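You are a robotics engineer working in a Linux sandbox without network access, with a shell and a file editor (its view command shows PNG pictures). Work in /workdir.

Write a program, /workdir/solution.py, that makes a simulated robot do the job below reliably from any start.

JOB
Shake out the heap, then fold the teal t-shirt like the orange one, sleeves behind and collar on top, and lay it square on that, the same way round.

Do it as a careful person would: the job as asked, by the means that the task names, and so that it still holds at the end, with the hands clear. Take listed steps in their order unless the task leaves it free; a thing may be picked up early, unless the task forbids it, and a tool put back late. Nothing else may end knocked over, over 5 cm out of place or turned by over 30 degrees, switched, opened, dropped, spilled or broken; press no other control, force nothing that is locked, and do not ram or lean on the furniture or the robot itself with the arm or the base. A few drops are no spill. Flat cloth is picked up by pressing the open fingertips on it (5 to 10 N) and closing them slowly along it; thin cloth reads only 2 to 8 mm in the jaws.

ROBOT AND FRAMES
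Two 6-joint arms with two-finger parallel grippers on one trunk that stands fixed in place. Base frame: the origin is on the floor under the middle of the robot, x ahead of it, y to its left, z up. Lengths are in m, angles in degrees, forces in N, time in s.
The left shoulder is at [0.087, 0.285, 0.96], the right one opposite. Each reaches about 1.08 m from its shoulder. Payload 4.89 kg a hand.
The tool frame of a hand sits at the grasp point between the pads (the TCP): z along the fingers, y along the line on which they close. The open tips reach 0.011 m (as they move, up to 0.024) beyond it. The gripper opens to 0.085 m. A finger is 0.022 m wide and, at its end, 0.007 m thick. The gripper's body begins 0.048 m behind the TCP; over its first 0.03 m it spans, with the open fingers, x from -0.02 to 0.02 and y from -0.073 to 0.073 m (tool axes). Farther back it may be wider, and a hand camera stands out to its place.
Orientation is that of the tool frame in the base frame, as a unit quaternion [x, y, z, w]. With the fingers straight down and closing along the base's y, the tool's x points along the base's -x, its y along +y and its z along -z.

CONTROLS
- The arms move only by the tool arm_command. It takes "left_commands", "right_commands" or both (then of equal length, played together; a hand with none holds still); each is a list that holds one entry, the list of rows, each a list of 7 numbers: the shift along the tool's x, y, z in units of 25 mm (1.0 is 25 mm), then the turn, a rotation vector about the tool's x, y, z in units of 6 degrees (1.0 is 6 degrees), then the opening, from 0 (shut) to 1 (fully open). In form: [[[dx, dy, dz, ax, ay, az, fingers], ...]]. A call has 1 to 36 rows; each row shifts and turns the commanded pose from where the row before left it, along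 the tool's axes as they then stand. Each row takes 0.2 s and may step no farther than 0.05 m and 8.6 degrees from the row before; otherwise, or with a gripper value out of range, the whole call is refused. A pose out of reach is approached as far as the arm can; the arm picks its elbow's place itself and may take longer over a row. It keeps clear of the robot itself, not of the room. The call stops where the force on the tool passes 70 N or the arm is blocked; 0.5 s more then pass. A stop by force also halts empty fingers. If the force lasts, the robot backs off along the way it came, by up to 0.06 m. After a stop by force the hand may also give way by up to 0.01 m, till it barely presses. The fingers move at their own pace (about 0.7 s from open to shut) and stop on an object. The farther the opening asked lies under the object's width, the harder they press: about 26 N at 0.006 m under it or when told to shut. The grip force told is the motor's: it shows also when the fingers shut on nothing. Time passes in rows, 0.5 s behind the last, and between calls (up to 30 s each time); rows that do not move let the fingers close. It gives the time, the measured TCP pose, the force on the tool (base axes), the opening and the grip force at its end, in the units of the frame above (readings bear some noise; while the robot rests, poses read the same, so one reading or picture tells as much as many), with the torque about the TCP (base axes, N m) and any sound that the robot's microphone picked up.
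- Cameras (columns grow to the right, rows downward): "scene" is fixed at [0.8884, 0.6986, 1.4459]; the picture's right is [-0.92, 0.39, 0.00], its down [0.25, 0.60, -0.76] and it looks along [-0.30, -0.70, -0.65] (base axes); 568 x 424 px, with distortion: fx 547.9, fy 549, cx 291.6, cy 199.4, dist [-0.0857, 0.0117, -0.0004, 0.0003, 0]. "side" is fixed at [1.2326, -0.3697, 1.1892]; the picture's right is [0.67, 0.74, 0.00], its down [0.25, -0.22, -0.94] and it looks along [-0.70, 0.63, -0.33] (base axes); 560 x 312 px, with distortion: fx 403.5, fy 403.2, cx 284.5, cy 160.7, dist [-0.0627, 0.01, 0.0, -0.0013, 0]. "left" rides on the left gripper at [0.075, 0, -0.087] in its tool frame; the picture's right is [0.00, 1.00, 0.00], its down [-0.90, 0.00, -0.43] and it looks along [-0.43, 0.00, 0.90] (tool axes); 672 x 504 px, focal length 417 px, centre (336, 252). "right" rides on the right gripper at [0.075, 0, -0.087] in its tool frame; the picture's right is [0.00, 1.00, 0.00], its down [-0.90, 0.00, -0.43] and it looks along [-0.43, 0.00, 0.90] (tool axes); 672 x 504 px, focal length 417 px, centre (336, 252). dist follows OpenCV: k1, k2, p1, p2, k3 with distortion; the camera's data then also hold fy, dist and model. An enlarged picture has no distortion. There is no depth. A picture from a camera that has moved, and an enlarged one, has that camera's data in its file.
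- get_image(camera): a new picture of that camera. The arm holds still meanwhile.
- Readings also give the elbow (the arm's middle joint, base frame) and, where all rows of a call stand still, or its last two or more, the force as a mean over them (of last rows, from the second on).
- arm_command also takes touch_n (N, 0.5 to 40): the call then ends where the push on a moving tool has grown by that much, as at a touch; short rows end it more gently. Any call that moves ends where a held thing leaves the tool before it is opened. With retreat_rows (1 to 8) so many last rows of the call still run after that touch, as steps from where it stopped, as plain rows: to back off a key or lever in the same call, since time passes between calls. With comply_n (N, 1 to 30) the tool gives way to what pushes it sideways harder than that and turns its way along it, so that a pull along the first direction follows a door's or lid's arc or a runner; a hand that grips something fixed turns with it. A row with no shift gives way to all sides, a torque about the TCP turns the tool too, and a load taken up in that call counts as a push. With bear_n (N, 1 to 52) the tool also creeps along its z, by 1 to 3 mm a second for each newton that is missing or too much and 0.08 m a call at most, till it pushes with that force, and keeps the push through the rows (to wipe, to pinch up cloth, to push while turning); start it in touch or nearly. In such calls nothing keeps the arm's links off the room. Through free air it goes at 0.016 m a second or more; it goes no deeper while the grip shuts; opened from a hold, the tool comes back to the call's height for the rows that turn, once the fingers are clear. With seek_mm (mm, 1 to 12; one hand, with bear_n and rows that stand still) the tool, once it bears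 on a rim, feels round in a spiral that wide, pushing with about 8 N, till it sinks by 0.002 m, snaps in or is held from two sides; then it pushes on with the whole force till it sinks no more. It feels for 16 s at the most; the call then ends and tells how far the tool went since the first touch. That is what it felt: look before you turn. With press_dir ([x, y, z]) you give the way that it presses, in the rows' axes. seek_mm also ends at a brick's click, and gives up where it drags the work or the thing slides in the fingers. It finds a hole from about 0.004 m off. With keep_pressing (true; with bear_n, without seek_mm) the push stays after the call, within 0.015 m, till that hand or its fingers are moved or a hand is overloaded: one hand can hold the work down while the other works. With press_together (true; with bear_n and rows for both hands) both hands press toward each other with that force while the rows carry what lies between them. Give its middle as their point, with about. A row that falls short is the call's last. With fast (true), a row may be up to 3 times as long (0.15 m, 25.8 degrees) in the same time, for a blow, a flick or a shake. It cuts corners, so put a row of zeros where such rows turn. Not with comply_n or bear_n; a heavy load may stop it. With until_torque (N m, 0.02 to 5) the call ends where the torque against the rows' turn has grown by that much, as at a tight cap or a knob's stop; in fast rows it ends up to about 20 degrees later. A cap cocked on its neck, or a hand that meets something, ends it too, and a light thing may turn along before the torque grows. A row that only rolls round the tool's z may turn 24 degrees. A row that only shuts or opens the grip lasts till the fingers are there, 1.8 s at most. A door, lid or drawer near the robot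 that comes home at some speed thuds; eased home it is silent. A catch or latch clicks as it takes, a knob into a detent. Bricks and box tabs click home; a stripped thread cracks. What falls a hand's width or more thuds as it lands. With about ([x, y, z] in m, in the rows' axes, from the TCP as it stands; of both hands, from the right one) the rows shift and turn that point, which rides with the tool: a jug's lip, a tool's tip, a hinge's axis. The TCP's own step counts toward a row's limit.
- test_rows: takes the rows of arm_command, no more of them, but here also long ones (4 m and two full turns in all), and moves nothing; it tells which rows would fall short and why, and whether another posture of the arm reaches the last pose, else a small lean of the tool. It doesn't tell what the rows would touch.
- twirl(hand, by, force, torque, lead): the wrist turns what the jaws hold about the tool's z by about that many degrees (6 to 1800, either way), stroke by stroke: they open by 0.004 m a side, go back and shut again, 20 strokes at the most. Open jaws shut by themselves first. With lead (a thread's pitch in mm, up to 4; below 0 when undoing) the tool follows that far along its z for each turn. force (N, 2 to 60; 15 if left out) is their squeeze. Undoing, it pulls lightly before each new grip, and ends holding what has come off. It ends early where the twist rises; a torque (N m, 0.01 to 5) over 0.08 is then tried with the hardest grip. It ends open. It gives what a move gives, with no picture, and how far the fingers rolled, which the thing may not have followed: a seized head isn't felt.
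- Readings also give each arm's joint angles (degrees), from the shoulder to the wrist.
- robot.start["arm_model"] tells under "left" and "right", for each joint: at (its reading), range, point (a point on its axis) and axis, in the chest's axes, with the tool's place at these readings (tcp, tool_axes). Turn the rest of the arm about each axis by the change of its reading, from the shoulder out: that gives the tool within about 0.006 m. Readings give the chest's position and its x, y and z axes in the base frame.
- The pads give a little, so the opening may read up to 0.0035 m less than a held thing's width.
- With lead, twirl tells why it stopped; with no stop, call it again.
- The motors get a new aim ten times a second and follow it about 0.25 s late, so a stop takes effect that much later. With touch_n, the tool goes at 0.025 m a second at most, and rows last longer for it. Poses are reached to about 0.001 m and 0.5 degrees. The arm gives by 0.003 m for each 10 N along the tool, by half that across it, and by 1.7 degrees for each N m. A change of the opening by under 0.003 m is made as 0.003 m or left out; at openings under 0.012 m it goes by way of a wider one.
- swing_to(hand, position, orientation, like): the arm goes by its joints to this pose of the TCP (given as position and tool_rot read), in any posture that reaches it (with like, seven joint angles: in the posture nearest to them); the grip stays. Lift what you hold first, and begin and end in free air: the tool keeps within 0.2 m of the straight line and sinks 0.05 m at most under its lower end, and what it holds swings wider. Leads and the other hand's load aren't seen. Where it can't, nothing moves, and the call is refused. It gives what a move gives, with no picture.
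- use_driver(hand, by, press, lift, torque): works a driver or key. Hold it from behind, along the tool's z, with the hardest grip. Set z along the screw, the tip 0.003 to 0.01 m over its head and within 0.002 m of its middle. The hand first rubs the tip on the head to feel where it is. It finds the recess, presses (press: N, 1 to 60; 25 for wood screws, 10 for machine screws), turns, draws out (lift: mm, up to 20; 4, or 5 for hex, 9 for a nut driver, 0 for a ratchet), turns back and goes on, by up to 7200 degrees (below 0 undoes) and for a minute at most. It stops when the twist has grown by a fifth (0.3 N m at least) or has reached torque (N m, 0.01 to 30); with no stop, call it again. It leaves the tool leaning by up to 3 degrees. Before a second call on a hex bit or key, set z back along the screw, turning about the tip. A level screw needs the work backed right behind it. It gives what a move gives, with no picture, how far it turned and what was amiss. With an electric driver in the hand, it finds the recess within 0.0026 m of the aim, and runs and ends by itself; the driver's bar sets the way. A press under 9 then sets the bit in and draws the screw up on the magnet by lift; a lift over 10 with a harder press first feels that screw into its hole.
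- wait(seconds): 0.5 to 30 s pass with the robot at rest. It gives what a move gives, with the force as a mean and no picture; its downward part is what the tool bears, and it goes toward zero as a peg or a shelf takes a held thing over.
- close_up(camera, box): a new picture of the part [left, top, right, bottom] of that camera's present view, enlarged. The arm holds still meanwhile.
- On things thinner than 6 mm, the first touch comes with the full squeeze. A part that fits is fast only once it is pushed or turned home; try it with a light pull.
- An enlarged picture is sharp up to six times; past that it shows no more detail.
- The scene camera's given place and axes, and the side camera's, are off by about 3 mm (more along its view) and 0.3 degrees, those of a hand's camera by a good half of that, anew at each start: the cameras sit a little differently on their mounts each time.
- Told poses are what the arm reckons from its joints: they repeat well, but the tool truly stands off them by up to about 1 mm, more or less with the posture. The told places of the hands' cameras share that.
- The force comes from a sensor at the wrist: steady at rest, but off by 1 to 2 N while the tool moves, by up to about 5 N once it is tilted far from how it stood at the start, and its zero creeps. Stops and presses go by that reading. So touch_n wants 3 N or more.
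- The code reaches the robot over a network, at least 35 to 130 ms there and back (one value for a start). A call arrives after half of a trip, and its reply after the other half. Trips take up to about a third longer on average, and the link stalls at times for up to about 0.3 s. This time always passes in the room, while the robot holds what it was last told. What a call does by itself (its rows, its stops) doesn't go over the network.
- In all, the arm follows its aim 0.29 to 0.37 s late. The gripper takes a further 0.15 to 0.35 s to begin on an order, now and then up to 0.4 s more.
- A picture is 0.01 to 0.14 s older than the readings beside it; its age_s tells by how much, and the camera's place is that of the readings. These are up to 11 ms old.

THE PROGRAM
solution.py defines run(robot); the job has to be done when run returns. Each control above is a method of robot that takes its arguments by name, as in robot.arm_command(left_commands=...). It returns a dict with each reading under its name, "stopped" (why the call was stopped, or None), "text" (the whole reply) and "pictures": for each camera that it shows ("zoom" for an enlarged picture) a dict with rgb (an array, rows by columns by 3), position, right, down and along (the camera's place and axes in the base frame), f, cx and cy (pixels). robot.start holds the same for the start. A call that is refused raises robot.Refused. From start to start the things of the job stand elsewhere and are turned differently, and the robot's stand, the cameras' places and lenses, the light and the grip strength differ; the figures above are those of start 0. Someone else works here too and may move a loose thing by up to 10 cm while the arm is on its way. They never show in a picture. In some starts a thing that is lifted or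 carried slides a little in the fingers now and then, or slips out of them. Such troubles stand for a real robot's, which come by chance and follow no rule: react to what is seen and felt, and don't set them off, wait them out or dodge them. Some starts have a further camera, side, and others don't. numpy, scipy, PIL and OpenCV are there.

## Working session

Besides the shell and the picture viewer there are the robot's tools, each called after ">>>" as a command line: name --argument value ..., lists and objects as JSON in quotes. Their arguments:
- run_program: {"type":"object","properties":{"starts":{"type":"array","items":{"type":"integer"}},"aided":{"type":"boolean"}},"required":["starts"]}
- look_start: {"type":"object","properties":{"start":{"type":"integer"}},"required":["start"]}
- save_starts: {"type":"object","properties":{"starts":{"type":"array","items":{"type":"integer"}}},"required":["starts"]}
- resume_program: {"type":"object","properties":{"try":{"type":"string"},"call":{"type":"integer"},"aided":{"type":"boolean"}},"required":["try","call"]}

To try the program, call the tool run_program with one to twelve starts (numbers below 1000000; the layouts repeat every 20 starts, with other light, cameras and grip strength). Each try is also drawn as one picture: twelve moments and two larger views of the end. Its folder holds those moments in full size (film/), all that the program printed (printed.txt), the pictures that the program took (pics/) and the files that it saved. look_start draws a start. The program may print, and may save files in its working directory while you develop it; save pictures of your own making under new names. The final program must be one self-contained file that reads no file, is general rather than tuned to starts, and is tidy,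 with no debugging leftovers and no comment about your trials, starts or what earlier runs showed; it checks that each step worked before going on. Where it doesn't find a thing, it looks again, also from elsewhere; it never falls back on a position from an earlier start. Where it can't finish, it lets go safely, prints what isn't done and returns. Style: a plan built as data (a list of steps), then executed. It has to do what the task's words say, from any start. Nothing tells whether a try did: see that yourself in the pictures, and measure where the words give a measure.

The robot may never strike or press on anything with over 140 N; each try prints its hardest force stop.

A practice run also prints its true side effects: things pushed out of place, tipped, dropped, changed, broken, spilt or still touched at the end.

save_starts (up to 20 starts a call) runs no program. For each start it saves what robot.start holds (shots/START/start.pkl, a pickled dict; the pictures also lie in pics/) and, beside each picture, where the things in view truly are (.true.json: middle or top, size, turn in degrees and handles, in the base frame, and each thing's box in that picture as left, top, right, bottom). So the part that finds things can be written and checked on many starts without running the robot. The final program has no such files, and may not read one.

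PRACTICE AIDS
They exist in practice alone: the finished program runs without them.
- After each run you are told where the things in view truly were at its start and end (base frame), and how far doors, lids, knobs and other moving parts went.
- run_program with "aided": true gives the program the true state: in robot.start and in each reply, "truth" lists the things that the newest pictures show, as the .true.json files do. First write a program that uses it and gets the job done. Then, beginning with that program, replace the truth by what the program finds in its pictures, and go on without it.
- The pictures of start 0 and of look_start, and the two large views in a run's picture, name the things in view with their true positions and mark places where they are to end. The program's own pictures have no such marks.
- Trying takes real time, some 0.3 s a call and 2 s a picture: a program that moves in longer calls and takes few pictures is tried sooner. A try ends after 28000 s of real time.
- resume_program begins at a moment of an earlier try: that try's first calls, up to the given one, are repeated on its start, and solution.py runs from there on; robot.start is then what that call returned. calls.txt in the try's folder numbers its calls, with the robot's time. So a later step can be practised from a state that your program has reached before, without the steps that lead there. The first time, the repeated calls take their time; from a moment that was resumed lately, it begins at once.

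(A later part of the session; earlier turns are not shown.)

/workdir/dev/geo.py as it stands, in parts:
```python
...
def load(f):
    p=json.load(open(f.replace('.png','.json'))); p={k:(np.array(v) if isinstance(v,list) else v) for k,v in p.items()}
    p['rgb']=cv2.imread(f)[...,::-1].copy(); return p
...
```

```bash
cd /workdir && for s in 2 4 7 8 9 10 11 14 15 17 18 19; do echo "== $s"; grep -E "fit|flat|TROUBLE|folds" runs/018_start$s/log.txt | cut -c1-90 | sed 's/^ *//; s/area//; s/print//' | paste -sd'|' | cut -c1-1500; done
```

```text
== 2
fit ([0.705, 0.229], -30, -1) 0.5  0.095  5|fit ([0.76, 0.318], -107, 1) 2.1  0.1  0|flat 9.0 [0.292 0.074 0.115]|TROUBLE Trouble('a corner of the shirt is not where its outline puts it')|fit ([0.703, 0.322], -44, -1) 7.6  0.11  396|fit ([0.74, 0.339], -94, 1) 2.3  0.152  805|flat 9.0 [0.434 0.034 0.038]|fit ([0.719, 0.337], -95, 1) 0.5  0.154  0|flat 0.5 [0.491 0.009 0.01 ]|fit ([0.722, 0.352], -92, 1) 6.1  0.155  811|flat 0.4 [0.454 0.006 0.011]|fit ([0.722, 0.352], -92, 1) 6.1  0.155  811|flat 0.4 [0.454 0.006 0.011]|fit ([0.715, 0.357], -94, 1) 1.7  0.135  0|flat 0.4 [0.487 0.005 0.007]|folds [0.111 0.101 0.089] Lie(origin=array([0.71480172, 0.35668322]), turn=np.float64(|TROUBLE TimeUp()
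== 4
fit ([0.678, 0.297], -37, -1) 1.3  0.115  769|fit ([0.736, 0.354], -90, 1) 0.4  0.161  862|flat 0.8 [0.469 0.003 0.005]|fit ([0.736, 0.354], -90, 1) 0.4  0.161  862|flat 0.8 [0.469 0.003 0.005]|fit ([0.709, 0.366], -92, 1) 0.2  0.138  0|flat 0.5 [0.49  0.005 0.008]|folds [0.106 0.098 0.1  ] Lie(origin=array([0.70867613, 0.36639958]), turn=np.float64(
== 7
fit ([0.708, 0.298], -43, -1) 1.3  0.106  0|fit ([0.737, 0.326], -96, 1) 0.4  0.132  0|flat 9.0 [0.4   0.013 0.086]|fit ([0.733, 0.324], -100, 1) 1.1  0.143  909|flat 2.6 [0.447 0.015 0.029]|fit ([0.721, 0.371], -93, 1) 3.1  0.149  0|flat 1.4 [0.475 0.002 0.002]|fit ([0.723, 0.342], -99, 1) 12.0  0.151  879|flat 0.8 [0.457 0.011 0.011]|fit ([0.723, 0.342], -99, 1) 12.0  0.151  879|flat 0.8 [0.457 0.011 0.011]|fit ([0.713, 0.361], -94, 1) 5.6  0.138  0|flat 0.1 [0.479 0.004 0.004]|folds [0.117 0.109 0.101] Lie(origin=array([0.71321904, 0.36134625]), turn=np.float64(
== 8
fit ([0.85, 0.393], -58, -1) 11.4  0.075  0|TROUBLE Trouble('the shirt lies bunched')|fit None none  0.1  0|TROUBLE Trouble('no sleeve lies free')|fit ([0.704, 0.308], -44, -1) 1.8  0.114  281|fit ([0.756, 0.339], -97, 1) -0.0  0.147  903|flat 9.0 [0.415 0.016 0.07 ]|fit ([0.735, 0.345], -94, 1) 0.9  0.154  0|flat 0.5 [0.473 0.013 0.014]|fit ([0.721, 0.353], -90, 1) 2.9  0.159  901|flat 0.1 [0.464 0.006 0.006]|fit ([0.721, 0.353], -90, 1) 2.9  0.159  901|flat 0.1 [0.464 0.006 0.006]|fit ([0.721, 0.37], -94, 1) 2.5  0.135  0|flat 0.1 [0.481 0.003 0.007]|folds [0.112 0.105 0.102] Lie(origin=array([0.72073   , 0.36959835]), turn=np.float64(|TROUBLE TimeUp()
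== 9
fit ([0.665, 0.265], -35, -1) 0.5  0.111  0|fit ([0.747, 0.327], -97, 1) 0.2  0.128  0|flat 9.0 [0.363 0.025 0.095]|fit ([0.731, 0.34], -97, 1) 1.1  0.152  818|flat 0.3 [0.473 0.007 0.011]|fit ([0.731, 0.34], -97, 1) 1.1  0.152  818|flat 0.3 [0.473 0.007 0.011]|fit ([0.707, 0.369], -88, 1) 0.0  0.139  0|flat 1.4 [0.481 0.002 0.005]|folds [0.108 0.107 0.107] Lie(origin=array([0.70704858, 0.36871949]), turn=np.float64(
== 10
fit None none  0.067  0|TROUBLE Trouble('no sleeve lies free')|fit None none  0.116  261|TROUBLE Trouble('no sleeve lies free')|fit None none  0.046  0|TROUBLE Trouble('no sleeve lies free')|fit None none  0.094  0|TROUBLE Trouble('no sleeve lies free')|fit None none  0.106  0|TROUBLE Trouble('no sleeve lies free')|fit ([0.704, 0.266], -36, -1) 0.8  0.108  0|fit ([0.754, 0.338], -99, 1) -0.1  0.123  0|flat 9.0 [0.35  0.012 0.081]|TROUBLE TimeUp()
== 11
fit ([0.706, 0.291], -41, -1) 0.7  0.113  0|fit ([0.754, 0.34], -98, 1) 0.3  0.152  0|flat 9.0 [0.451 0.007 0.025]|fit ([0.731, 0.312], -102, 1) 2.6  0.141  842|flat 0.3 [0.463 0.007 0.008]|fit ([0.731, 0.312], -102, 1) 2.6  0.141  842|flat 0.3 [0.463 0.007 0.008]|fit ([0.721, 0.366], -91, 1) 1.2  0.139  0|flat 0.7 [0.479 0.005 0.005]|folds [0.11  0.105 0.093] Lie(origin=array([0.7207809 , 0.36572242]), turn=np.float64(
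== 14
fit ([0.701, 0.308], -41, -1) 1.7  0.109  0|fit ([0.748, 0.349], -97, 1) 0.8  0.143  0|flat 9.0 [0.412 0.012 0.074]|fit ([0.724, 0.331], -97, 1) 2.6  0.147  908|flat 1.1 [0.466 0.005 0.006]|fit ([0.724, 0.331], -97, 1) 2.6  0.147  908|flat 1.1 [0.466 0.005 0.006]|fit ([0.71, 0.352], -93, 1) 1.5  0.134  0|flat 0.2 [0.477 0.003 0.004]|folds [0.108 0.104 0.093] Lie(origin=array([0.71023718, 0.35248476]), turn=np.float64(
== 15
fit ([0.714, 0.311], -43, -1) 2.2  0.109  0|fit ([0.762, 0.323], -100, 1) -0.1  0.138  0|flat 9.0 [0.392 0.01  0.092]|fit ([0.667, 0.278], -80, 1) 1.5  0.129  748|flat 6.8 [0.401 0.02  0.043]|TROUBLE Trouble('stopped in row 8 (left hand): the held thing left the tool; the commanded|fit None none  0.097  0|TROUBLE Trouble('no sleeve lies free')|fit ([0.7, 0.292], -40, -1) 1.5  0.114  700|fit ([0.758, 0.323], -96, 1) 1.4  0.16  863|flat 1.4 [0.472 0.007 0.01 ]|fit ([0.758, 0.323], -96, 1) 1.4  0.16  863|flat 1.4 [0.472 0.007 0.01 ]|fit ([0.71, 0.363], -91, 1) 0.3  0.139  0|flat 1.0 [0.491 0.007 0.009]|folds [0.107 0.102 0.1  ] Lie(origin=array([0.7099249 , 0.36251493]), turn=np.float64(|TROUBLE TimeUp()
== 17
fit ([0.687, 0.296], -40, -1) -0.5  0.12  920|fit ([0.745, 0.356], -90, 1) 0.5  0.155  880|flat 1.3 [0.47  0.008 0.018]|fit ([0.745, 0.356], -90, 1) 0.5  0.155  880|flat 1.3 [0.47  0.008 0.018]|fit ([0.72, 0.369], -92, 1) 0.7  0.138  0|flat 0.7 [0.487 0.006 0.008]|folds [0.108 0.107 0.105] Lie(origin=array([0.71967494, 0.3692258 ]), turn=np.float64(
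== 18
fit ([0.692, 0.301], -41, -1) 0.2  0.117  950|fit ([0.75, 0.327], -97, 1) 0.7  0.15  925|flat 9.0 [0.426 0.027 0.051]|fit ([0.72, 0.312], -101, 1) 2.2  0.145  0|flat 0.8 [0.485 0.004 0.008]|fit ([0.722, 0.363], -92, 1) 2.6  0.162  916|flat 0.2 [0.467 0.012 0.018]|fit ([0.722, 0.363], -92, 1) 2.6  0.162  916|flat 0.2 [0.467 0.012 0.018]|fit ([0.712, 0.373], -95, 1) 2.3  0.135  0|flat 0.4 [0.484 0.003 0.005]|folds [0.107 0.102 0.096] Lie(origin=array([0.71213667, 0.37268758]), turn=np.float64(
== 19
fit ([0.718, 0.308], -43, -1) 1.2  0.102  0|fit ([0.757, 0.342], -97, 1) 0.9  0.133  0|flat 9.0 [0.35  0.029 0.056]|fit ([0.729, 0.397], -91, 1) 2.3  0.149  640|flat 0.4 [0.474 0.004 0.004]|fit ([0.729, 0.397], -91, 1) 2.3  0.149  640|flat 0.4 [0.474 0.004 0.004]|fit ([0.708, 0.359], -94, 1) 3.2  0.137  0|flat 0.4 [0.482 0.003 0.007]|folds [0.112 0.109 0.105] Lie(origin=array([0.7082231 , 0.35920222]), turn=np.float64(
```

```bash
cd /workdir && python3 mine/r.py 018 see_folded:-3,see_folded:-2,see_folded:-1,result:0 1 19 17 18 7 && cp mine/m.png mine/m1.png && python3 mine/r.py 018 see_folded:-3,see_folded:-2,see_folded:-1,result:0 1 11 4 2 9 && cp mine/m.png mine/m2.png; for s in 19 17 18 7 11 4 2 9 14 8 15; do echo "== $s $(grep -E '^    (box|result|hang)' runs/018_start$s/log.txt | cut -c1-62 | sed 's/^ *//' | paste -sd'|')"; done
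```

```text
== 19 box [0.717, 0.113, 91.0, 0.47, 0.219, 0.937]|box [0.712, 0.22, 91.5, 0.24, 0.221, 0.926]|box [0.654, -0.013, 180.0, 0.218, 0.216, 0.94]|hang 0.181 0.082|result [-0.007, -0.004, -1.5, 0.226, 0.222, 0.944] Box(mid|result [-0.017, -0.003, -2.0, 0.225, 0.225, 0.941] Box(mid
== 17 box [0.724, 0.123, 91.5, 0.475, 0.21, 0.97]|box [0.722, 0.238, 95.5, 0.23, 0.211, 0.955]|box [0.662, -0.016, 178.5, 0.227, 0.212, 0.919]|hang 0.18 0.077|result [-0.006, 0.002, -3.5, 0.24, 0.216, 0.847] Box(middl|result [-0.008, 0.006, -5.5, 0.242, 0.218, 0.841] Box(midd
== 18 box [0.712, 0.127, 88.5, 0.474, 0.21, 0.935]|box [0.713, 0.242, 91.0, 0.233, 0.211, 0.956]|box [0.66, -0.009, 176.0, 0.227, 0.214, 0.911]|hang 0.178 0.081|result [0.0, 0.001, 0.0, 0.234, 0.217, 0.827] Box(middle=a|result [-0.003, 0.002, 0.0, 0.234, 0.217, 0.824] Box(middl
== 7 box [0.711, 0.118, 92.0, 0.473, 0.214, 0.941]|box [0.699, 0.23, 91.0, 0.223, 0.213, 0.944]|box [0.658, -0.008, 175.5, 0.23, 0.214, 0.905]|hang 0.171 0.079|result [0.0, -0.008, -1.0, 0.228, 0.229, 0.817] Box(middle|result [0.004, -0.008, -1.5, 0.227, 0.231, 0.815] Box(midd
== 11 box [0.718, 0.121, 88.5, 0.471, 0.217, 0.949]|box [0.722, 0.231, 90.0, 0.24, 0.218, 0.948]|box [0.663, -0.023, 179.0, 0.238, 0.219, 0.91]|hang 0.187 0.088|result [-0.019, 0.005, -5.0, 0.222, 0.224, 0.929] Box(midd|result [-0.016, 0.007, -5.5, 0.223, 0.224, 0.928] Box(midd
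== 4 box [0.721, 0.12, 91.5, 0.474, 0.213, 0.932]|box [0.717, 0.233, 94.0, 0.234, 0.215, 0.933]|box [0.661, -0.012, 180.0, 0.224, 0.214, 0.921]|hang 0.178 0.087|result [-0.025, 0.004, -2.5, 0.214, 0.231, 0.789] Box(midd|result [-0.025, 0.002, -3.0, 0.215, 0.231, 0.787] Box(midd
== 2 box [0.713, 0.11, 90.0, 0.474, 0.208, 0.938]|box [0.709, 0.223, 93.0, 0.229, 0.215, 0.926]|box [0.661, -0.011, 180.0, 0.224, 0.216, 0.892]|hang 0.178 0.083
== 9 box [0.719, 0.123, 93.0, 0.475, 0.208, 0.972]|box [0.713, 0.239, 92.5, 0.235, 0.212, 0.955]|box [0.668, -0.017, 178.0, 0.23, 0.21, 0.927]|hang 0.181 0.079|result [-0.019, 0.018, -12.0, 0.231, 0.22, 0.879] Box(midd|result [-0.022, 0.017, -11.5, 0.231, 0.221, 0.872] Box(mid
== 14 box [0.712, 0.108, 90.0, 0.47, 0.214, 0.954]|box [0.713, 0.222, 90.5, 0.235, 0.223, 0.933]|box [0.666, -0.019, 178.0, 0.228, 0.219, 0.914]|hang 0.192 0.08|result [-0.042, -0.073, 39.0, 0.409, 0.196, 0.626] Box(mid|result [-0.051, -0.071, 38.5, 0.407, 0.195, 0.645] Box(mid
== 8 box [0.721, 0.127, 90.0, 0.468, 0.208, 0.962]|box [0.721, 0.241, 91.0, 0.23, 0.211, 0.948]|box [0.658, -0.018, 177.5, 0.227, 0.209, 0.909]|hang 0.184 0.073|result [0.007, 0.005, -3.5, 0.229, 0.212, 0.839] Box(middl
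== 15 box [0.718, 0.113, 91.0, 0.478, 0.208, 0.965]|box [0.716, 0.227, 94.5, 0.236, 0.21, 0.959]
```

View /workdir/mine/m1.png

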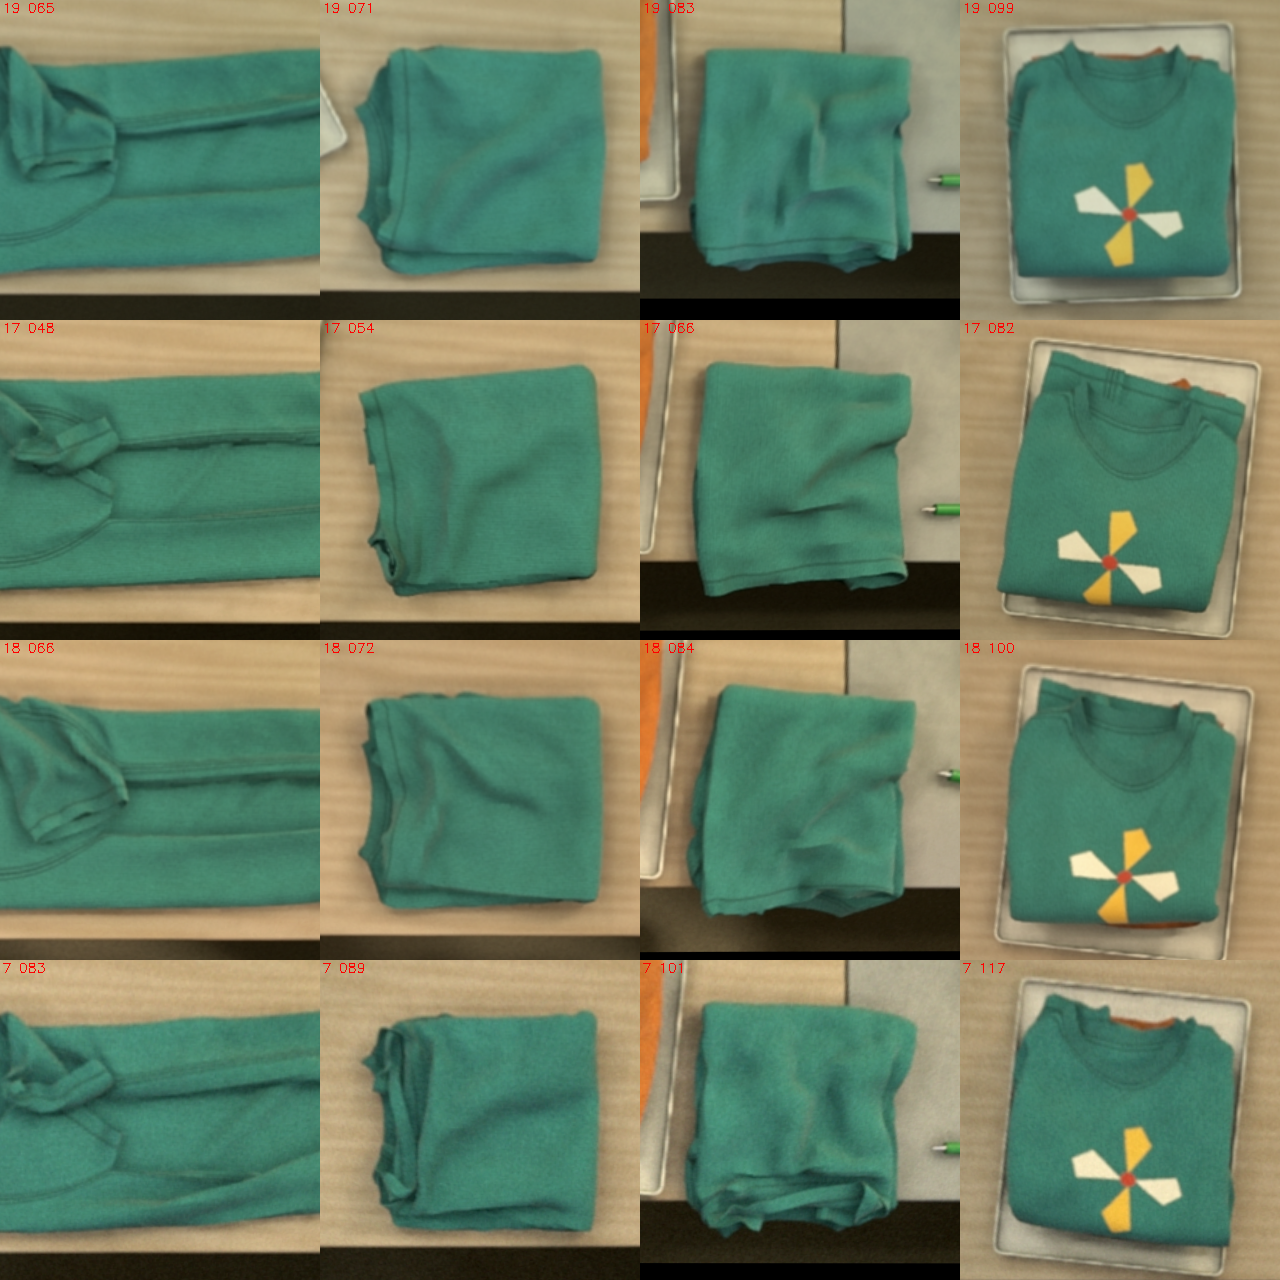

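View /workdir/mine/m2.png

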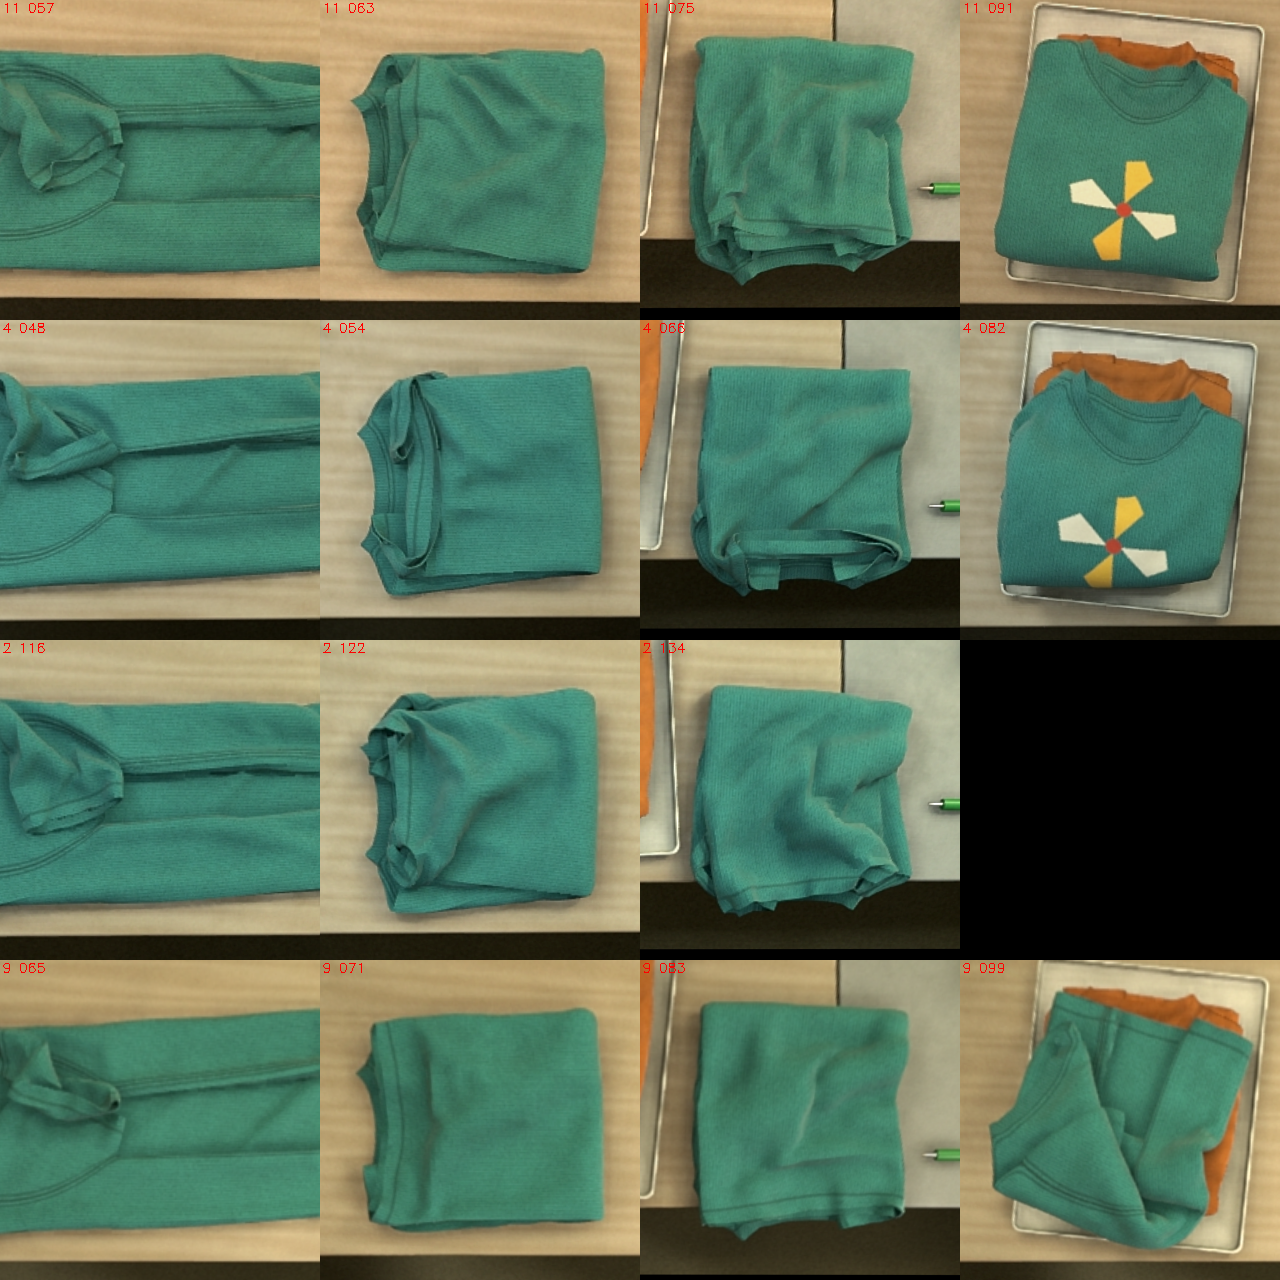

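```bash
cd /workdir && cat mine/o2.py | head -30; grep -E "length|TROUBLE|fit|tip|pinch|pick_up" runs/018_start10/log.txt | cut -c1-120 | grep -v "tip \[" ; python3 mine/o2.py 018 'see_sleeve|pick_up' 0.8 0.003 10 8
```

```text
"""per start: ortho crops of the named looks, centred on the cloth.  usage: RUN pattern size res starts..."""
import sys,glob,re; sys.path.insert(0,'dev'); import geo,cv2,numpy as np
G={'note':lambda *a:None}; exec(open('dev/core.py').read(),G)
run,pat,size,res=sys.argv[1],sys.argv[2],float(sys.argv[3]),float(sys.argv[4]); rows=[]
for s in sys.argv[5:]:
    s,*sel=s.split(':'); ims=[]
    fs=[f for f in sorted(glob.glob(f'runs/{run}_start{s}/c*look_left.png')) if re.search(pat,f)]
    if sel: fs=[fs[int(i)] for i in sel[0].split(',') if -len(fs)<=int(i)<len(fs)]
    for f in fs:
        p=geo.load(f); z=.797 if p['position'][1]>.45 else .75
        v=G['View'](p,G['teal_pixels'],z); c=(v.points.min(0)+v.points.max(0))/2 if len(v.points) else [.78,.6]; c=np.round(c,3)
        n=int(size/res)
        im=geo.ortho(p,z,c[0]-size/2,c[0]+size/2,c[1]-size/2,c[1]+size/2,res)[:n,:n,::-1].astype('f4')
        im=np.clip(im*125/np.median(im[n//3:2*n//3,n//3:2*n//3,1]),0,255).astype('u1')
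        cv2.putText(im,s+' '+f.split('/')[-1][1:4],(2,12),0,.45,(0,0,255),1); ims.append(im)
    if ims: rows.append(np.hstack(ims))
W=max(max(r.shape[1] for r in rows),1500); packed=[]
for r in rows:
    if packed and packed[-1].shape[1]+r.shape[1]<=W: packed[-1]=np.hstack([packed[-1],r])
    else: packed.append(r)
W=max(r.shape[1] for r in packed)
cv2.imwrite('mine/m.png',np.vstack([np.pad(r,((0,0),(0,W-r.shape[1]),(0,0))) for r in packed]))
3 3.3/6 pick_up.look | L 655,161,1314 o85.3 F0,0,0 | R 551,-199,1000 o85.3 F0,1,0 
4 pick_up.look PIC left [[[0.862, 0.215, 0.742], [0.786, 0.197, 0.741], [0.764, 0.318, 0.741], [0.842, 0.147, 0.744]], [
5 5.6/10 open_heap.pick_up | L 604,321,1160 o85.3 F-4,1,2 | R 758,200,963 o85.3 F0,1,0 
6 8.6/52 open_heap.pick_up | L 603,320,1160 o85.3 F-3,1,3 | R 780,217,857 o3.5 F0,2,1 
    length 0.274
    length 0.455
    fit None none area 0.067 print 0
TROUBLE Trouble('no sleeve lies free')
26 42.0/954 pick_up.let_go | L 654,159,1314 o85.3 F0,0,1 | R 871,-86,874 o50.0 F0,3,0 
27 44.2/962 pick_up.look | L 656,161,1315 o85.3 F0,0,1 | R 551,-198,1001 o84.8 F0,0,0 
28 pick_up.look PIC left [[[0.89, -0.1, 0.742], [0.7, 0.079, 0.752], [0.876, 0.384, 0.741], [0.752, 0.187, 0.747]], [0.9
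29 47.2/969 open_heap.pick_up | L 656,161,1315 o85.3 F0,0,1 | R 660,-102,1160 o84.8 F-2,2,0 
30 50.9/1011 pinch.come_down | L 739,85,768 o41.6 F0,-1,0 | R 659,-102,1161 o84.8 F-2,2,0 
31 55.7/1173 pick_up.pinch | L 742,85,766 o2.4 F-2,0,7 | R 658,-102,1161 o84.8 F-2,3,1 
    length 0.47
    fit None none area 0.116 print 261
TROUBLE Trouble('no sleeve lies free')
43 76.9/1595 pick_up.let_go | L 656,159,1315 o84.8 F0,0,0 | R 870,-94,874 o50.0 F0,4,-1 
44 79.0/1606 pick_up.look | L 654,160,1315 o84.8 F0,0,0 | R 551,-201,1000 o85.3 F0,1,1 
45 pick_up.look PIC left [[[0.765, 0.124, 0.788], [0.862, 0.37, 0.778], [0.599, 0.273, 0.741], [0.909, -0.118, 0.748]], 
46 81.5/1610 open_heap.pick_up | L 654,160,1315 o84.8 F-1,0,1 | R 660,-101,1161 o85.3 F-2,2,1 
47 84.2/1622 pinch.come_down | L 629,231,767 o42.1 F-1,0,1 | R 660,-102,1160 o85.3 F-2,2,1 
48 93.4/1819 pick_up.pinch | L 632,231,766 o5.9 F-2,-1,8 | R 659,-102,1160 o85.3 F-2,2,1 
    length 0.446
    length 0.453
    fit None none area 0.046 print 0
TROUBLE Trouble('no sleeve lies free')
68 132.8/2703 pick_up.let_go | L 656,159,1315 o85.3 F0,-1,0 | R 868,-85,874 o50.0 F0,3,1 
69 134.3/2708 pick_up.look | L 655,160,1315 o85.3 F-1,0,0 | R 550,-201,999 o84.8 F0,0,0 
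70 pick_up.look PIC left [[[0.878, -0.094, 0.741], [0.765, 0.105, 0.742], [0.623, 0.121, 0.742], [0.844, 0.158, 0.75]], 
71 136.7/2712 open_heap.pick_up | L 655,160,1315 o85.3 F-1,0,0 | R 660,-102,1160 o84.8 F-2,2,1 
72 139.3/2732 pinch.come_down | L 662,68,770 o42.1 F-2,-1,8 | R 661,-102,1160 o84.8 F-2,3,1 
73 143.6/2850 pick_up.pinch | L 665,68,772 o7.6 F-1,-1,9 | R 660,-102,1160 o84.8 F-2,3,1 
    length 0.447
    length 0.5
    fit None none area 0.094 print 0
TROUBLE Trouble('no sleeve lies free')
93 181.6/3362 pick_up.let_go | L 653,159,1314 o85.3 F0,-1,0 | R 870,-107,874 o50.5 F0,3,0 
94 183.0/3364 pick_up.look | L 655,160,1315 o85.3 F-1,0,1 | R 549,-200,1001 o85.3 F1,1,1 
95 pick_up.look PIC left [[[0.881, -0.115, 0.753], [0.667, 0.119, 0.759], [0.87, 0.419, 0.762], [0.671, 0.111, 0.741]], 
96 185.2/3368 open_heap.pick_up | L 655,160,1315 o85.3 F0,0,0 | R 660,-102,1160 o85.3 F-2,2,0 
97 188.7/3386 pinch.come_down | L 701,128,767 o41.6 F0,0,2 | R 661,-101,1160 o85.3 F-2,2,1 
98 194.0/3463 pick_up.pinch | L 703,127,768 o4.9 F-2,-1,7 | R 661,-101,1160 o85.3 F-2,2,1 
    length 0.369
    length 0.429
    length 0.423
    fit None none area 0.106 print 0
TROUBLE Trouble('no sleeve lies free')
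126 241.1/4003 pick_up.let_go | L 655,158,1314 o84.8 F0,-1,0 | R 870,-71,874 o50.0 F0,3,0 
127 243.2/4010 pick_up.look | L 655,161,1315 o84.8 F0,-1,0 | R 550,-198,1001 o84.8 F0,0,1 
128 pick_up.look PIC left [[[0.894, 0.37, 0.742], [0.729, 0.219, 0.759], [0.855, -0.104, 0.747], [0.623, 0.252, 0.745]],
129 245.5/4013 open_heap.pick_up | L 655,161,1315 o84.8 F0,-1,0 | R 659,-102,1161 o84.8 F-2,2,1 
130 249.0/4024 pinch.come_down | L 649,201,767 o42.1 F0,0,0 | R 659,-102,1161 o84.8 F-2,2,1 
131 253.3/4059 pick_up.pinch | L 652,201,766 o4.1 F-2,0,7 | R 659,-102,1161 o84.8 F-2,2,1 
    length 0.422
    length 0.463
    fit ([0.704, 0.266], -36, -1) 0.8 area 0.108 print 0
151 287.2/4417 pinch.come_down | L 657,53,767 o41.6 F-1,-1,1 | R 888,-86,791 o2.7 F-1,2,0 
152 291.5/4468 shake_out.pinch | L 660,51,766 o2.7 F-2,2,7 | R 888,-86,791 o2.7 F-1,2,0 
    fit ([0.754, 0.338], -99, 1) -0.1 area 0.123 print 0
160 315.8/4627 pinch.come_down | L 938,215,769 o41.6 F0,-1,0 | R 779,-13,767 o42.1 F0,0,1 
161 325.0/4707 pinch_side.pinch | L 938,212,766 o3.2 F-1,1,8 | R 780,-10,766 o3.5 F0,0,7 
TROUBLE TimeUp()
```

View /workdir/mine/m.png

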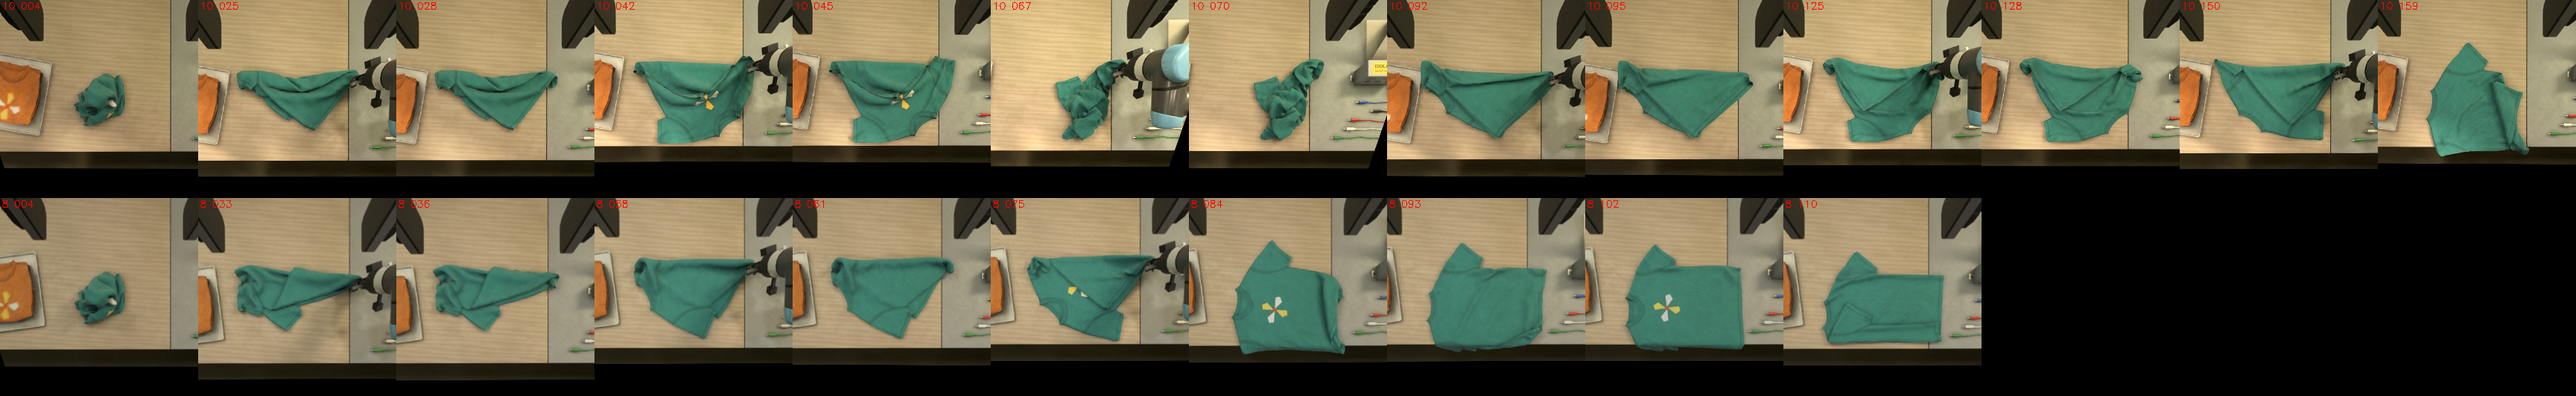

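```bash
cd /workdir && for s in 19 17 18 7 11 4 2 9 14 8 15; do echo "== $s top: $(grep -E 'look PIC' runs/018_start$s/log.txt | tail -11 | sed -E 's/^[0-9]+ ([a-z_]+)\.look.*\], ([0-9.]+), ([0-9.]+)\]/\1:\2/' | sed 's/see_//' | paste -sd' ')  grips $(grep -E 'execute.lay_on_pile \|' runs/018_start$s/log.txt | sed -n 2p | grep -oE 'o[0-9.]+ ' | paste -sd' ')"; done
```

```text
== 19 top: sleeve:0.772 shake_by_shoulders:0.769 sleeve:0.772 sleeve:0.768 folded:0.776 folded:0.786 pile:0.778 pile:0.778 folded:0.778 result:0.824 result:0.824  grips o6.5  o5.8 
== 17 top: pick_up:0.868 sleeve:0.815 sleeve:0.775 sleeve:0.76 folded:0.792 folded:0.785 pile:0.782 pile:0.782 folded:0.782 result:0.828 result:0.828  grips o4.8  o5.6 
== 18 top: sleeve:0.768 sleeve:0.774 sleeve:0.757 sleeve:0.764 folded:0.777 folded:0.779 pile:0.781 pile:0.781 folded:0.781 result:0.828 result:0.828  grips o4.7  o5.5 
== 7 top: shake_by_shoulders:0.766 sleeve:0.765 sleeve:0.766 sleeve:0.771 folded:0.787 folded:0.787 pile:0.779 pile:0.779 folded:0.779 result:0.829 result:0.828  grips o5.6  o7.2 
== 11 top: sleeve:0.834 sleeve:0.776 sleeve:0.76 sleeve:0.764 folded:0.782 folded:0.785 pile:0.781 pile:0.781 folded:0.781 result:0.828 result:0.828  grips o4.1  o3.2 
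== 4 top: pick_up:0.868 sleeve:0.813 sleeve:0.759 sleeve:0.76 folded:0.785 folded:0.785 pile:0.78 pile:0.78 folded:0.78 result:0.841 result:0.841  grips o3.3  o1.9 
== 2 top: pick_up:0.788 sleeve:0.819 sleeve:0.767 sleeve:0.754 sleeve:0.768 sleeve:0.767 folded:0.788 folded:0.795 pile:0.789 pile:0.789 folded:0.789  grips o3.2  o3.7 
== 9 top: sleeve:0.811 sleeve:0.786 sleeve:0.761 sleeve:0.763 folded:0.789 folded:0.782 pile:0.78 pile:0.78 folded:0.78 result:0.841 result:0.84  grips o4.7  o2.9 
== 14 top: sleeve:0.806 sleeve:0.789 sleeve:0.777 sleeve:0.765 folded:0.786 folded:0.78 pile:0.781 pile:0.781 folded:0.781 result:0.834 result:0.834  grips o3.2  o2.3 
== 8 top: sleeve:0.83 sleeve:0.77 sleeve:0.773 sleeve:0.761 sleeve:0.761 folded:0.791 folded:0.792 pile:0.786 pile:0.786 folded:0.786 result:0.828  grips o5.2  o5.7 
== 15 top: sleeve:0.777 shake_by_shoulders:0.776 pick_up:0.774 sleeve:0.827 pick_up:0.788 sleeve:0.828 sleeve:0.759 sleeve:0.759 folded:0.784 folded:0.778 pile:0.776  grips 
```

>>> save_starts --starts '[900,901,902,903,904,905,906,907,908,909,910,911,912,913,914,915,916,917,918,919]'

```text
shots/900: start.pkl, pics/000_scene.true.json, pics/000_right.true.json, pics/000_left.true.json, pics/000_side.true.json
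shots/901: start.pkl, pics/000_scene.true.json, pics/000_right.true.json, pics/000_left.true.json, pics/000_side.true.json
shots/902: start.pkl, pics/000_scene.true.json, pics/000_right.true.json, pics/000_left.true.json, pics/000_side.true.json
shots/903: start.pkl, pics/000_scene.true.json, pics/000_right.true.json, pics/000_left.true.json, pics/000_side.true.json
shots/904: start.pkl, pics/000_scene.true.json, pics/000_right.true.json, pics/000_left.true.json, pics/000_side.true.json
shots/905: start.pkl, pics/000_scene.true.json, pics/000_right.true.json, pics/000_left.true.json, pics/000_side.true.json
shots/906: start.pkl, pics/000_scene.true.json, pics/000_right.true.json, pics/000_left.true.json, pics/000_side.true.json
shots/907: start.pkl, pics/000_scene.true.json, pics/000_right.true.json, pics/000_left.true.json, pics/000_side.true.json
shots/908: start.pkl, pics/000_scene.true.json, pics/000_right.true.json, pics/000_left.true.json, pics/000_side.true.json
shots/909: start.pkl, pics/000_scene.true.json, pics/000_right.true.json, pics/000_left.true.json, pics/000_side.true.json
shots/910: start.pkl, pics/000_scene.true.json, pics/000_right.true.json, pics/000_left.true.json, pics/000_side.true.json
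shots/911: start.pkl, pics/000_scene.true.json, pics/000_right.true.json, pics/000_left.true.json, pics/000_side.true.json
shots/912: start.pkl, pics/000_scene.true.json, pics/000_right.true.json, pics/000_left.true.json, pics/000_side.true.json
shots/913: start.pkl, pics/000_scene.true.json, pics/000_right.true.json, pics/000_left.true.json, pics/000_side.true.json
shots/914: start.pkl, pics/000_scene.true.json, pics/000_right.true.json, pics/000_left.true.json, pics/000_side.true.json
shots/915: start.pkl, pics/000_scene.true.json, pics/000_right.true.json, pics/000_left.true.json, pics/000_side.true.json
shots/916: start.pkl, pics/000_scene.true.json, pics/000_right.true.json, pics/000_left.true.json, pics/000_side.true.json
shots/917: start.pkl, pics/000_scene.true.json, pics/000_right.true.json, pics/000_left.true.json, pics/000_side.true.json
shots/918: start.pkl, pics/000_scene.true.json, pics/000_right.true.json, pics/000_left.true.json, pics/000_side.true.json
shots/919: start.pkl, pics/000_scene.true.json, pics/000_right.true.json, pics/000_left.true.json, pics/000_side.true.json
```

```bash
cd /workdir && cat > mine/col.py <<'E'
import sys,pickle,json; sys.path.insert(0,'dev'); import cv2,numpy as np
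G={'note':lambda *a:None}; exec(open('dev/core.py').read(),G)
ims=[]
for k in map(int,sys.argv[1:]):
    S=pickle.load(open(f'shots/{k}/start.pkl','rb')); out=f'{k:4d}'
    for cam in ('left','right'):
        p=S['pictures'][cam]; r,g,b=G['channels'](p)
        t=G['teal_pixels'](p); o=G['orange_pixels'](p)
        T=G['largest_patch'](t); O=G['largest_patch'](o)
        er=lambda m: cv2.erode(m.astype('u1'),np.ones((9,9),'u1'))>0
        q=lambda a,m,ps: np.round(np.percentile(a[m],ps),2).tolist() if m.sum()>300 else '-'
        wood=(r/g>1.03)&(g/b>1.12)&(r>110)&~(cv2.dilate((O|T).astype('u1'),np.ones((15,15),'u1'))>0)
        out+=f" | {cam[0]} teal g/r {q(g/r,er(T)&t,[2,50])} b/g {q(b/g,er(T)&t,[2,98])}"
        if cam=='left': out+=f" or r/g {q(r/g,er(O)&o,[10,50])} g/b {q(g/b,er(O)&o,[10,50])} wood r/g {q(r/g,wood,[50,99])} g/b {q(g/b,wood,[50])} {int(np.median(g[wood]))}"
        im=p['rgb'][...,::-1].copy()
        for m,c in ((t,(255,0,255)),(o,(255,0,0))): cv2.drawContours(im,cv2.findContours(m.astype('u1'),cv2.RETR_LIST,cv2.CHAIN_APPROX_NONE)[0],-1,c,2)
        if cam=='left': ims.append(cv2.resize(im,(336,252),interpolation=cv2.INTER_AREA))
    print(out)
cv2.imwrite('mine/m.png',np.vstack([np.hstack(ims[i:i+5]) for i in range(0,len(ims),5)]))
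E
python3 mine/col.py $(seq 900 919)
```

```text
 900 | l teal g/r [1.4, 1.82] b/g [0.68, 0.9] or r/g [1.61, 1.67] g/b [1.87, 2.04] wood r/g [1.14, 1.17] g/b [1.27] 167 | r teal g/r [1.45, 1.84] b/g [0.69, 0.9]
 901 | l teal g/r [1.42, 1.81] b/g [0.63, 0.89] or r/g [1.63, 1.69] g/b [1.99, 2.17] wood r/g [1.15, 1.18] g/b [1.31] 182 | r teal g/r [1.42, 1.82] b/g [0.66, 0.85]
 902 | l teal g/r [1.41, 1.79] b/g [0.77, 0.86] or r/g [1.57, 1.61] g/b [1.87, 1.99] wood r/g [1.16, 1.74] g/b [1.33] 213 | r teal g/r [1.51, 1.89] b/g [0.72, 0.86]
 903 | l teal g/r [1.4, 1.84] b/g [0.68, 0.89] or r/g [1.58, 1.65] g/b [2.05, 2.24] wood r/g [1.14, 1.18] g/b [1.32] 171 | r teal g/r [1.37, 1.7] b/g [0.79, 0.87]
 904 | l teal g/r [1.44, 1.84] b/g [0.71, 0.91] or r/g [1.43, 1.5] g/b [1.77, 1.91] wood r/g [1.1, 1.55] g/b [1.29] 216 | r teal g/r [1.43, 1.83] b/g [0.73, 0.88]
 905 | l teal g/r [1.48, 1.82] b/g [0.8, 0.9] or r/g [1.48, 1.59] g/b [1.82, 2.03] wood r/g [1.13, 1.17] g/b [1.28] 219 | r teal g/r [1.4, 1.79] b/g [0.75, 0.87]
 906 | l teal g/r [1.42, 1.81] b/g [0.62, 0.82] or r/g [1.56, 1.59] g/b [2.06, 2.21] wood r/g [1.12, 1.68] g/b [1.4] 179 | r teal g/r [1.4, 1.71] b/g [0.64, 0.85]
 907 | l teal g/r [1.53, 1.88] b/g [0.81, 0.88] or r/g [1.59, 1.64] g/b [1.97, 2.13] wood r/g [1.12, 1.15] g/b [1.29] 185 | r teal g/r [1.41, 1.79] b/g [0.76, 0.86]
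 908 | l teal g/r [1.34, 1.73] b/g [0.7, 0.83] or r/g [1.73, 1.79] g/b [2.14, 2.32] wood r/g [1.21, 1.24] g/b [1.41] 156 | r teal g/r [1.42, 1.77] b/g [0.78, 0.87]
 909 | l teal g/r [1.53, 1.93] b/g [0.81, 0.89] or r/g [1.6, 1.65] g/b [2.0, 2.14] wood r/g [1.13, 1.15] g/b [1.29] 168 | r teal g/r [1.5, 1.89] b/g [0.78, 0.88]
 910 | l teal g/r [1.35, 1.8] b/g [0.71, 0.91] or r/g [1.65, 1.72] g/b [2.05, 2.21] wood r/g [1.16, 1.19] g/b [1.35] 176 | r teal g/r [1.35, 1.78] b/g [0.79, 0.96]
 911 | l teal g/r [1.44, 1.84] b/g [0.78, 0.88] or r/g [1.46, 1.53] g/b [1.7, 1.87] wood r/g [1.11, 1.16] g/b [1.3] 222 | r teal g/r - b/g -
 912 | l teal g/r [1.38, 1.77] b/g [0.74, 0.9] or r/g [1.67, 1.72] g/b [2.02, 2.19] wood r/g [1.17, 1.21] g/b [1.31] 181 | r teal g/r [1.3, 1.6] b/g [0.8, 0.87]
 913 | l teal g/r [1.49, 1.88] b/g [0.81, 0.87] or r/g [1.62, 1.68] g/b [2.05, 2.24] wood r/g [1.13, 1.16] g/b [1.36] 160 | r teal g/r [1.42, 1.78] b/g [0.76, 0.85]
 914 | l teal g/r [1.4, 1.56] b/g [0.63, 0.76] or r/g [1.37, 1.4] g/b [1.54, 1.59] wood r/g [1.27, 1.31] g/b [1.41] 127 | r teal g/r [1.48, 1.81] b/g [0.8, 0.87]
 915 | l teal g/r [1.44, 1.88] b/g [0.76, 0.88] or r/g [1.46, 1.64] g/b [1.88, 2.13] wood r/g [1.13, 1.64] g/b [1.32] 175 | r teal g/r [1.52, 1.89] b/g [0.8, 0.9]
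 916 | l teal g/r [1.4, 1.88] b/g [0.68, 0.85] or r/g [1.63, 1.68] g/b [2.13, 2.33] wood r/g [1.12, 1.15] g/b [1.41] 169 | r teal g/r [1.37, 1.79] b/g [0.74, 0.89]
 917 | l teal g/r [1.4, 1.74] b/g [0.8, 0.88] or r/g [1.63, 1.68] g/b [1.96, 2.14] wood r/g [1.18, 1.22] g/b [1.34] 186 | r teal g/r [1.36, 1.73] b/g [0.79, 0.89]
 918 | l teal g/r [1.43, 1.86] b/g [0.7, 0.89] or r/g [1.56, 1.61] g/b [2.0, 2.15] wood r/g [1.12, 1.15] g/b [1.29] 196 | r teal g/r [1.41, 1.8] b/g [0.76, 0.85]
 919 | l teal g/r [1.47, 1.9] b/g [0.76, 0.87] or r/g [1.65, 1.77] g/b [2.12, 2.33] wood r/g [1.16, 1.2] g/b [1.37] 125 | r teal g/r [1.48, 1.83] b/g [0.79, 0.87]
```

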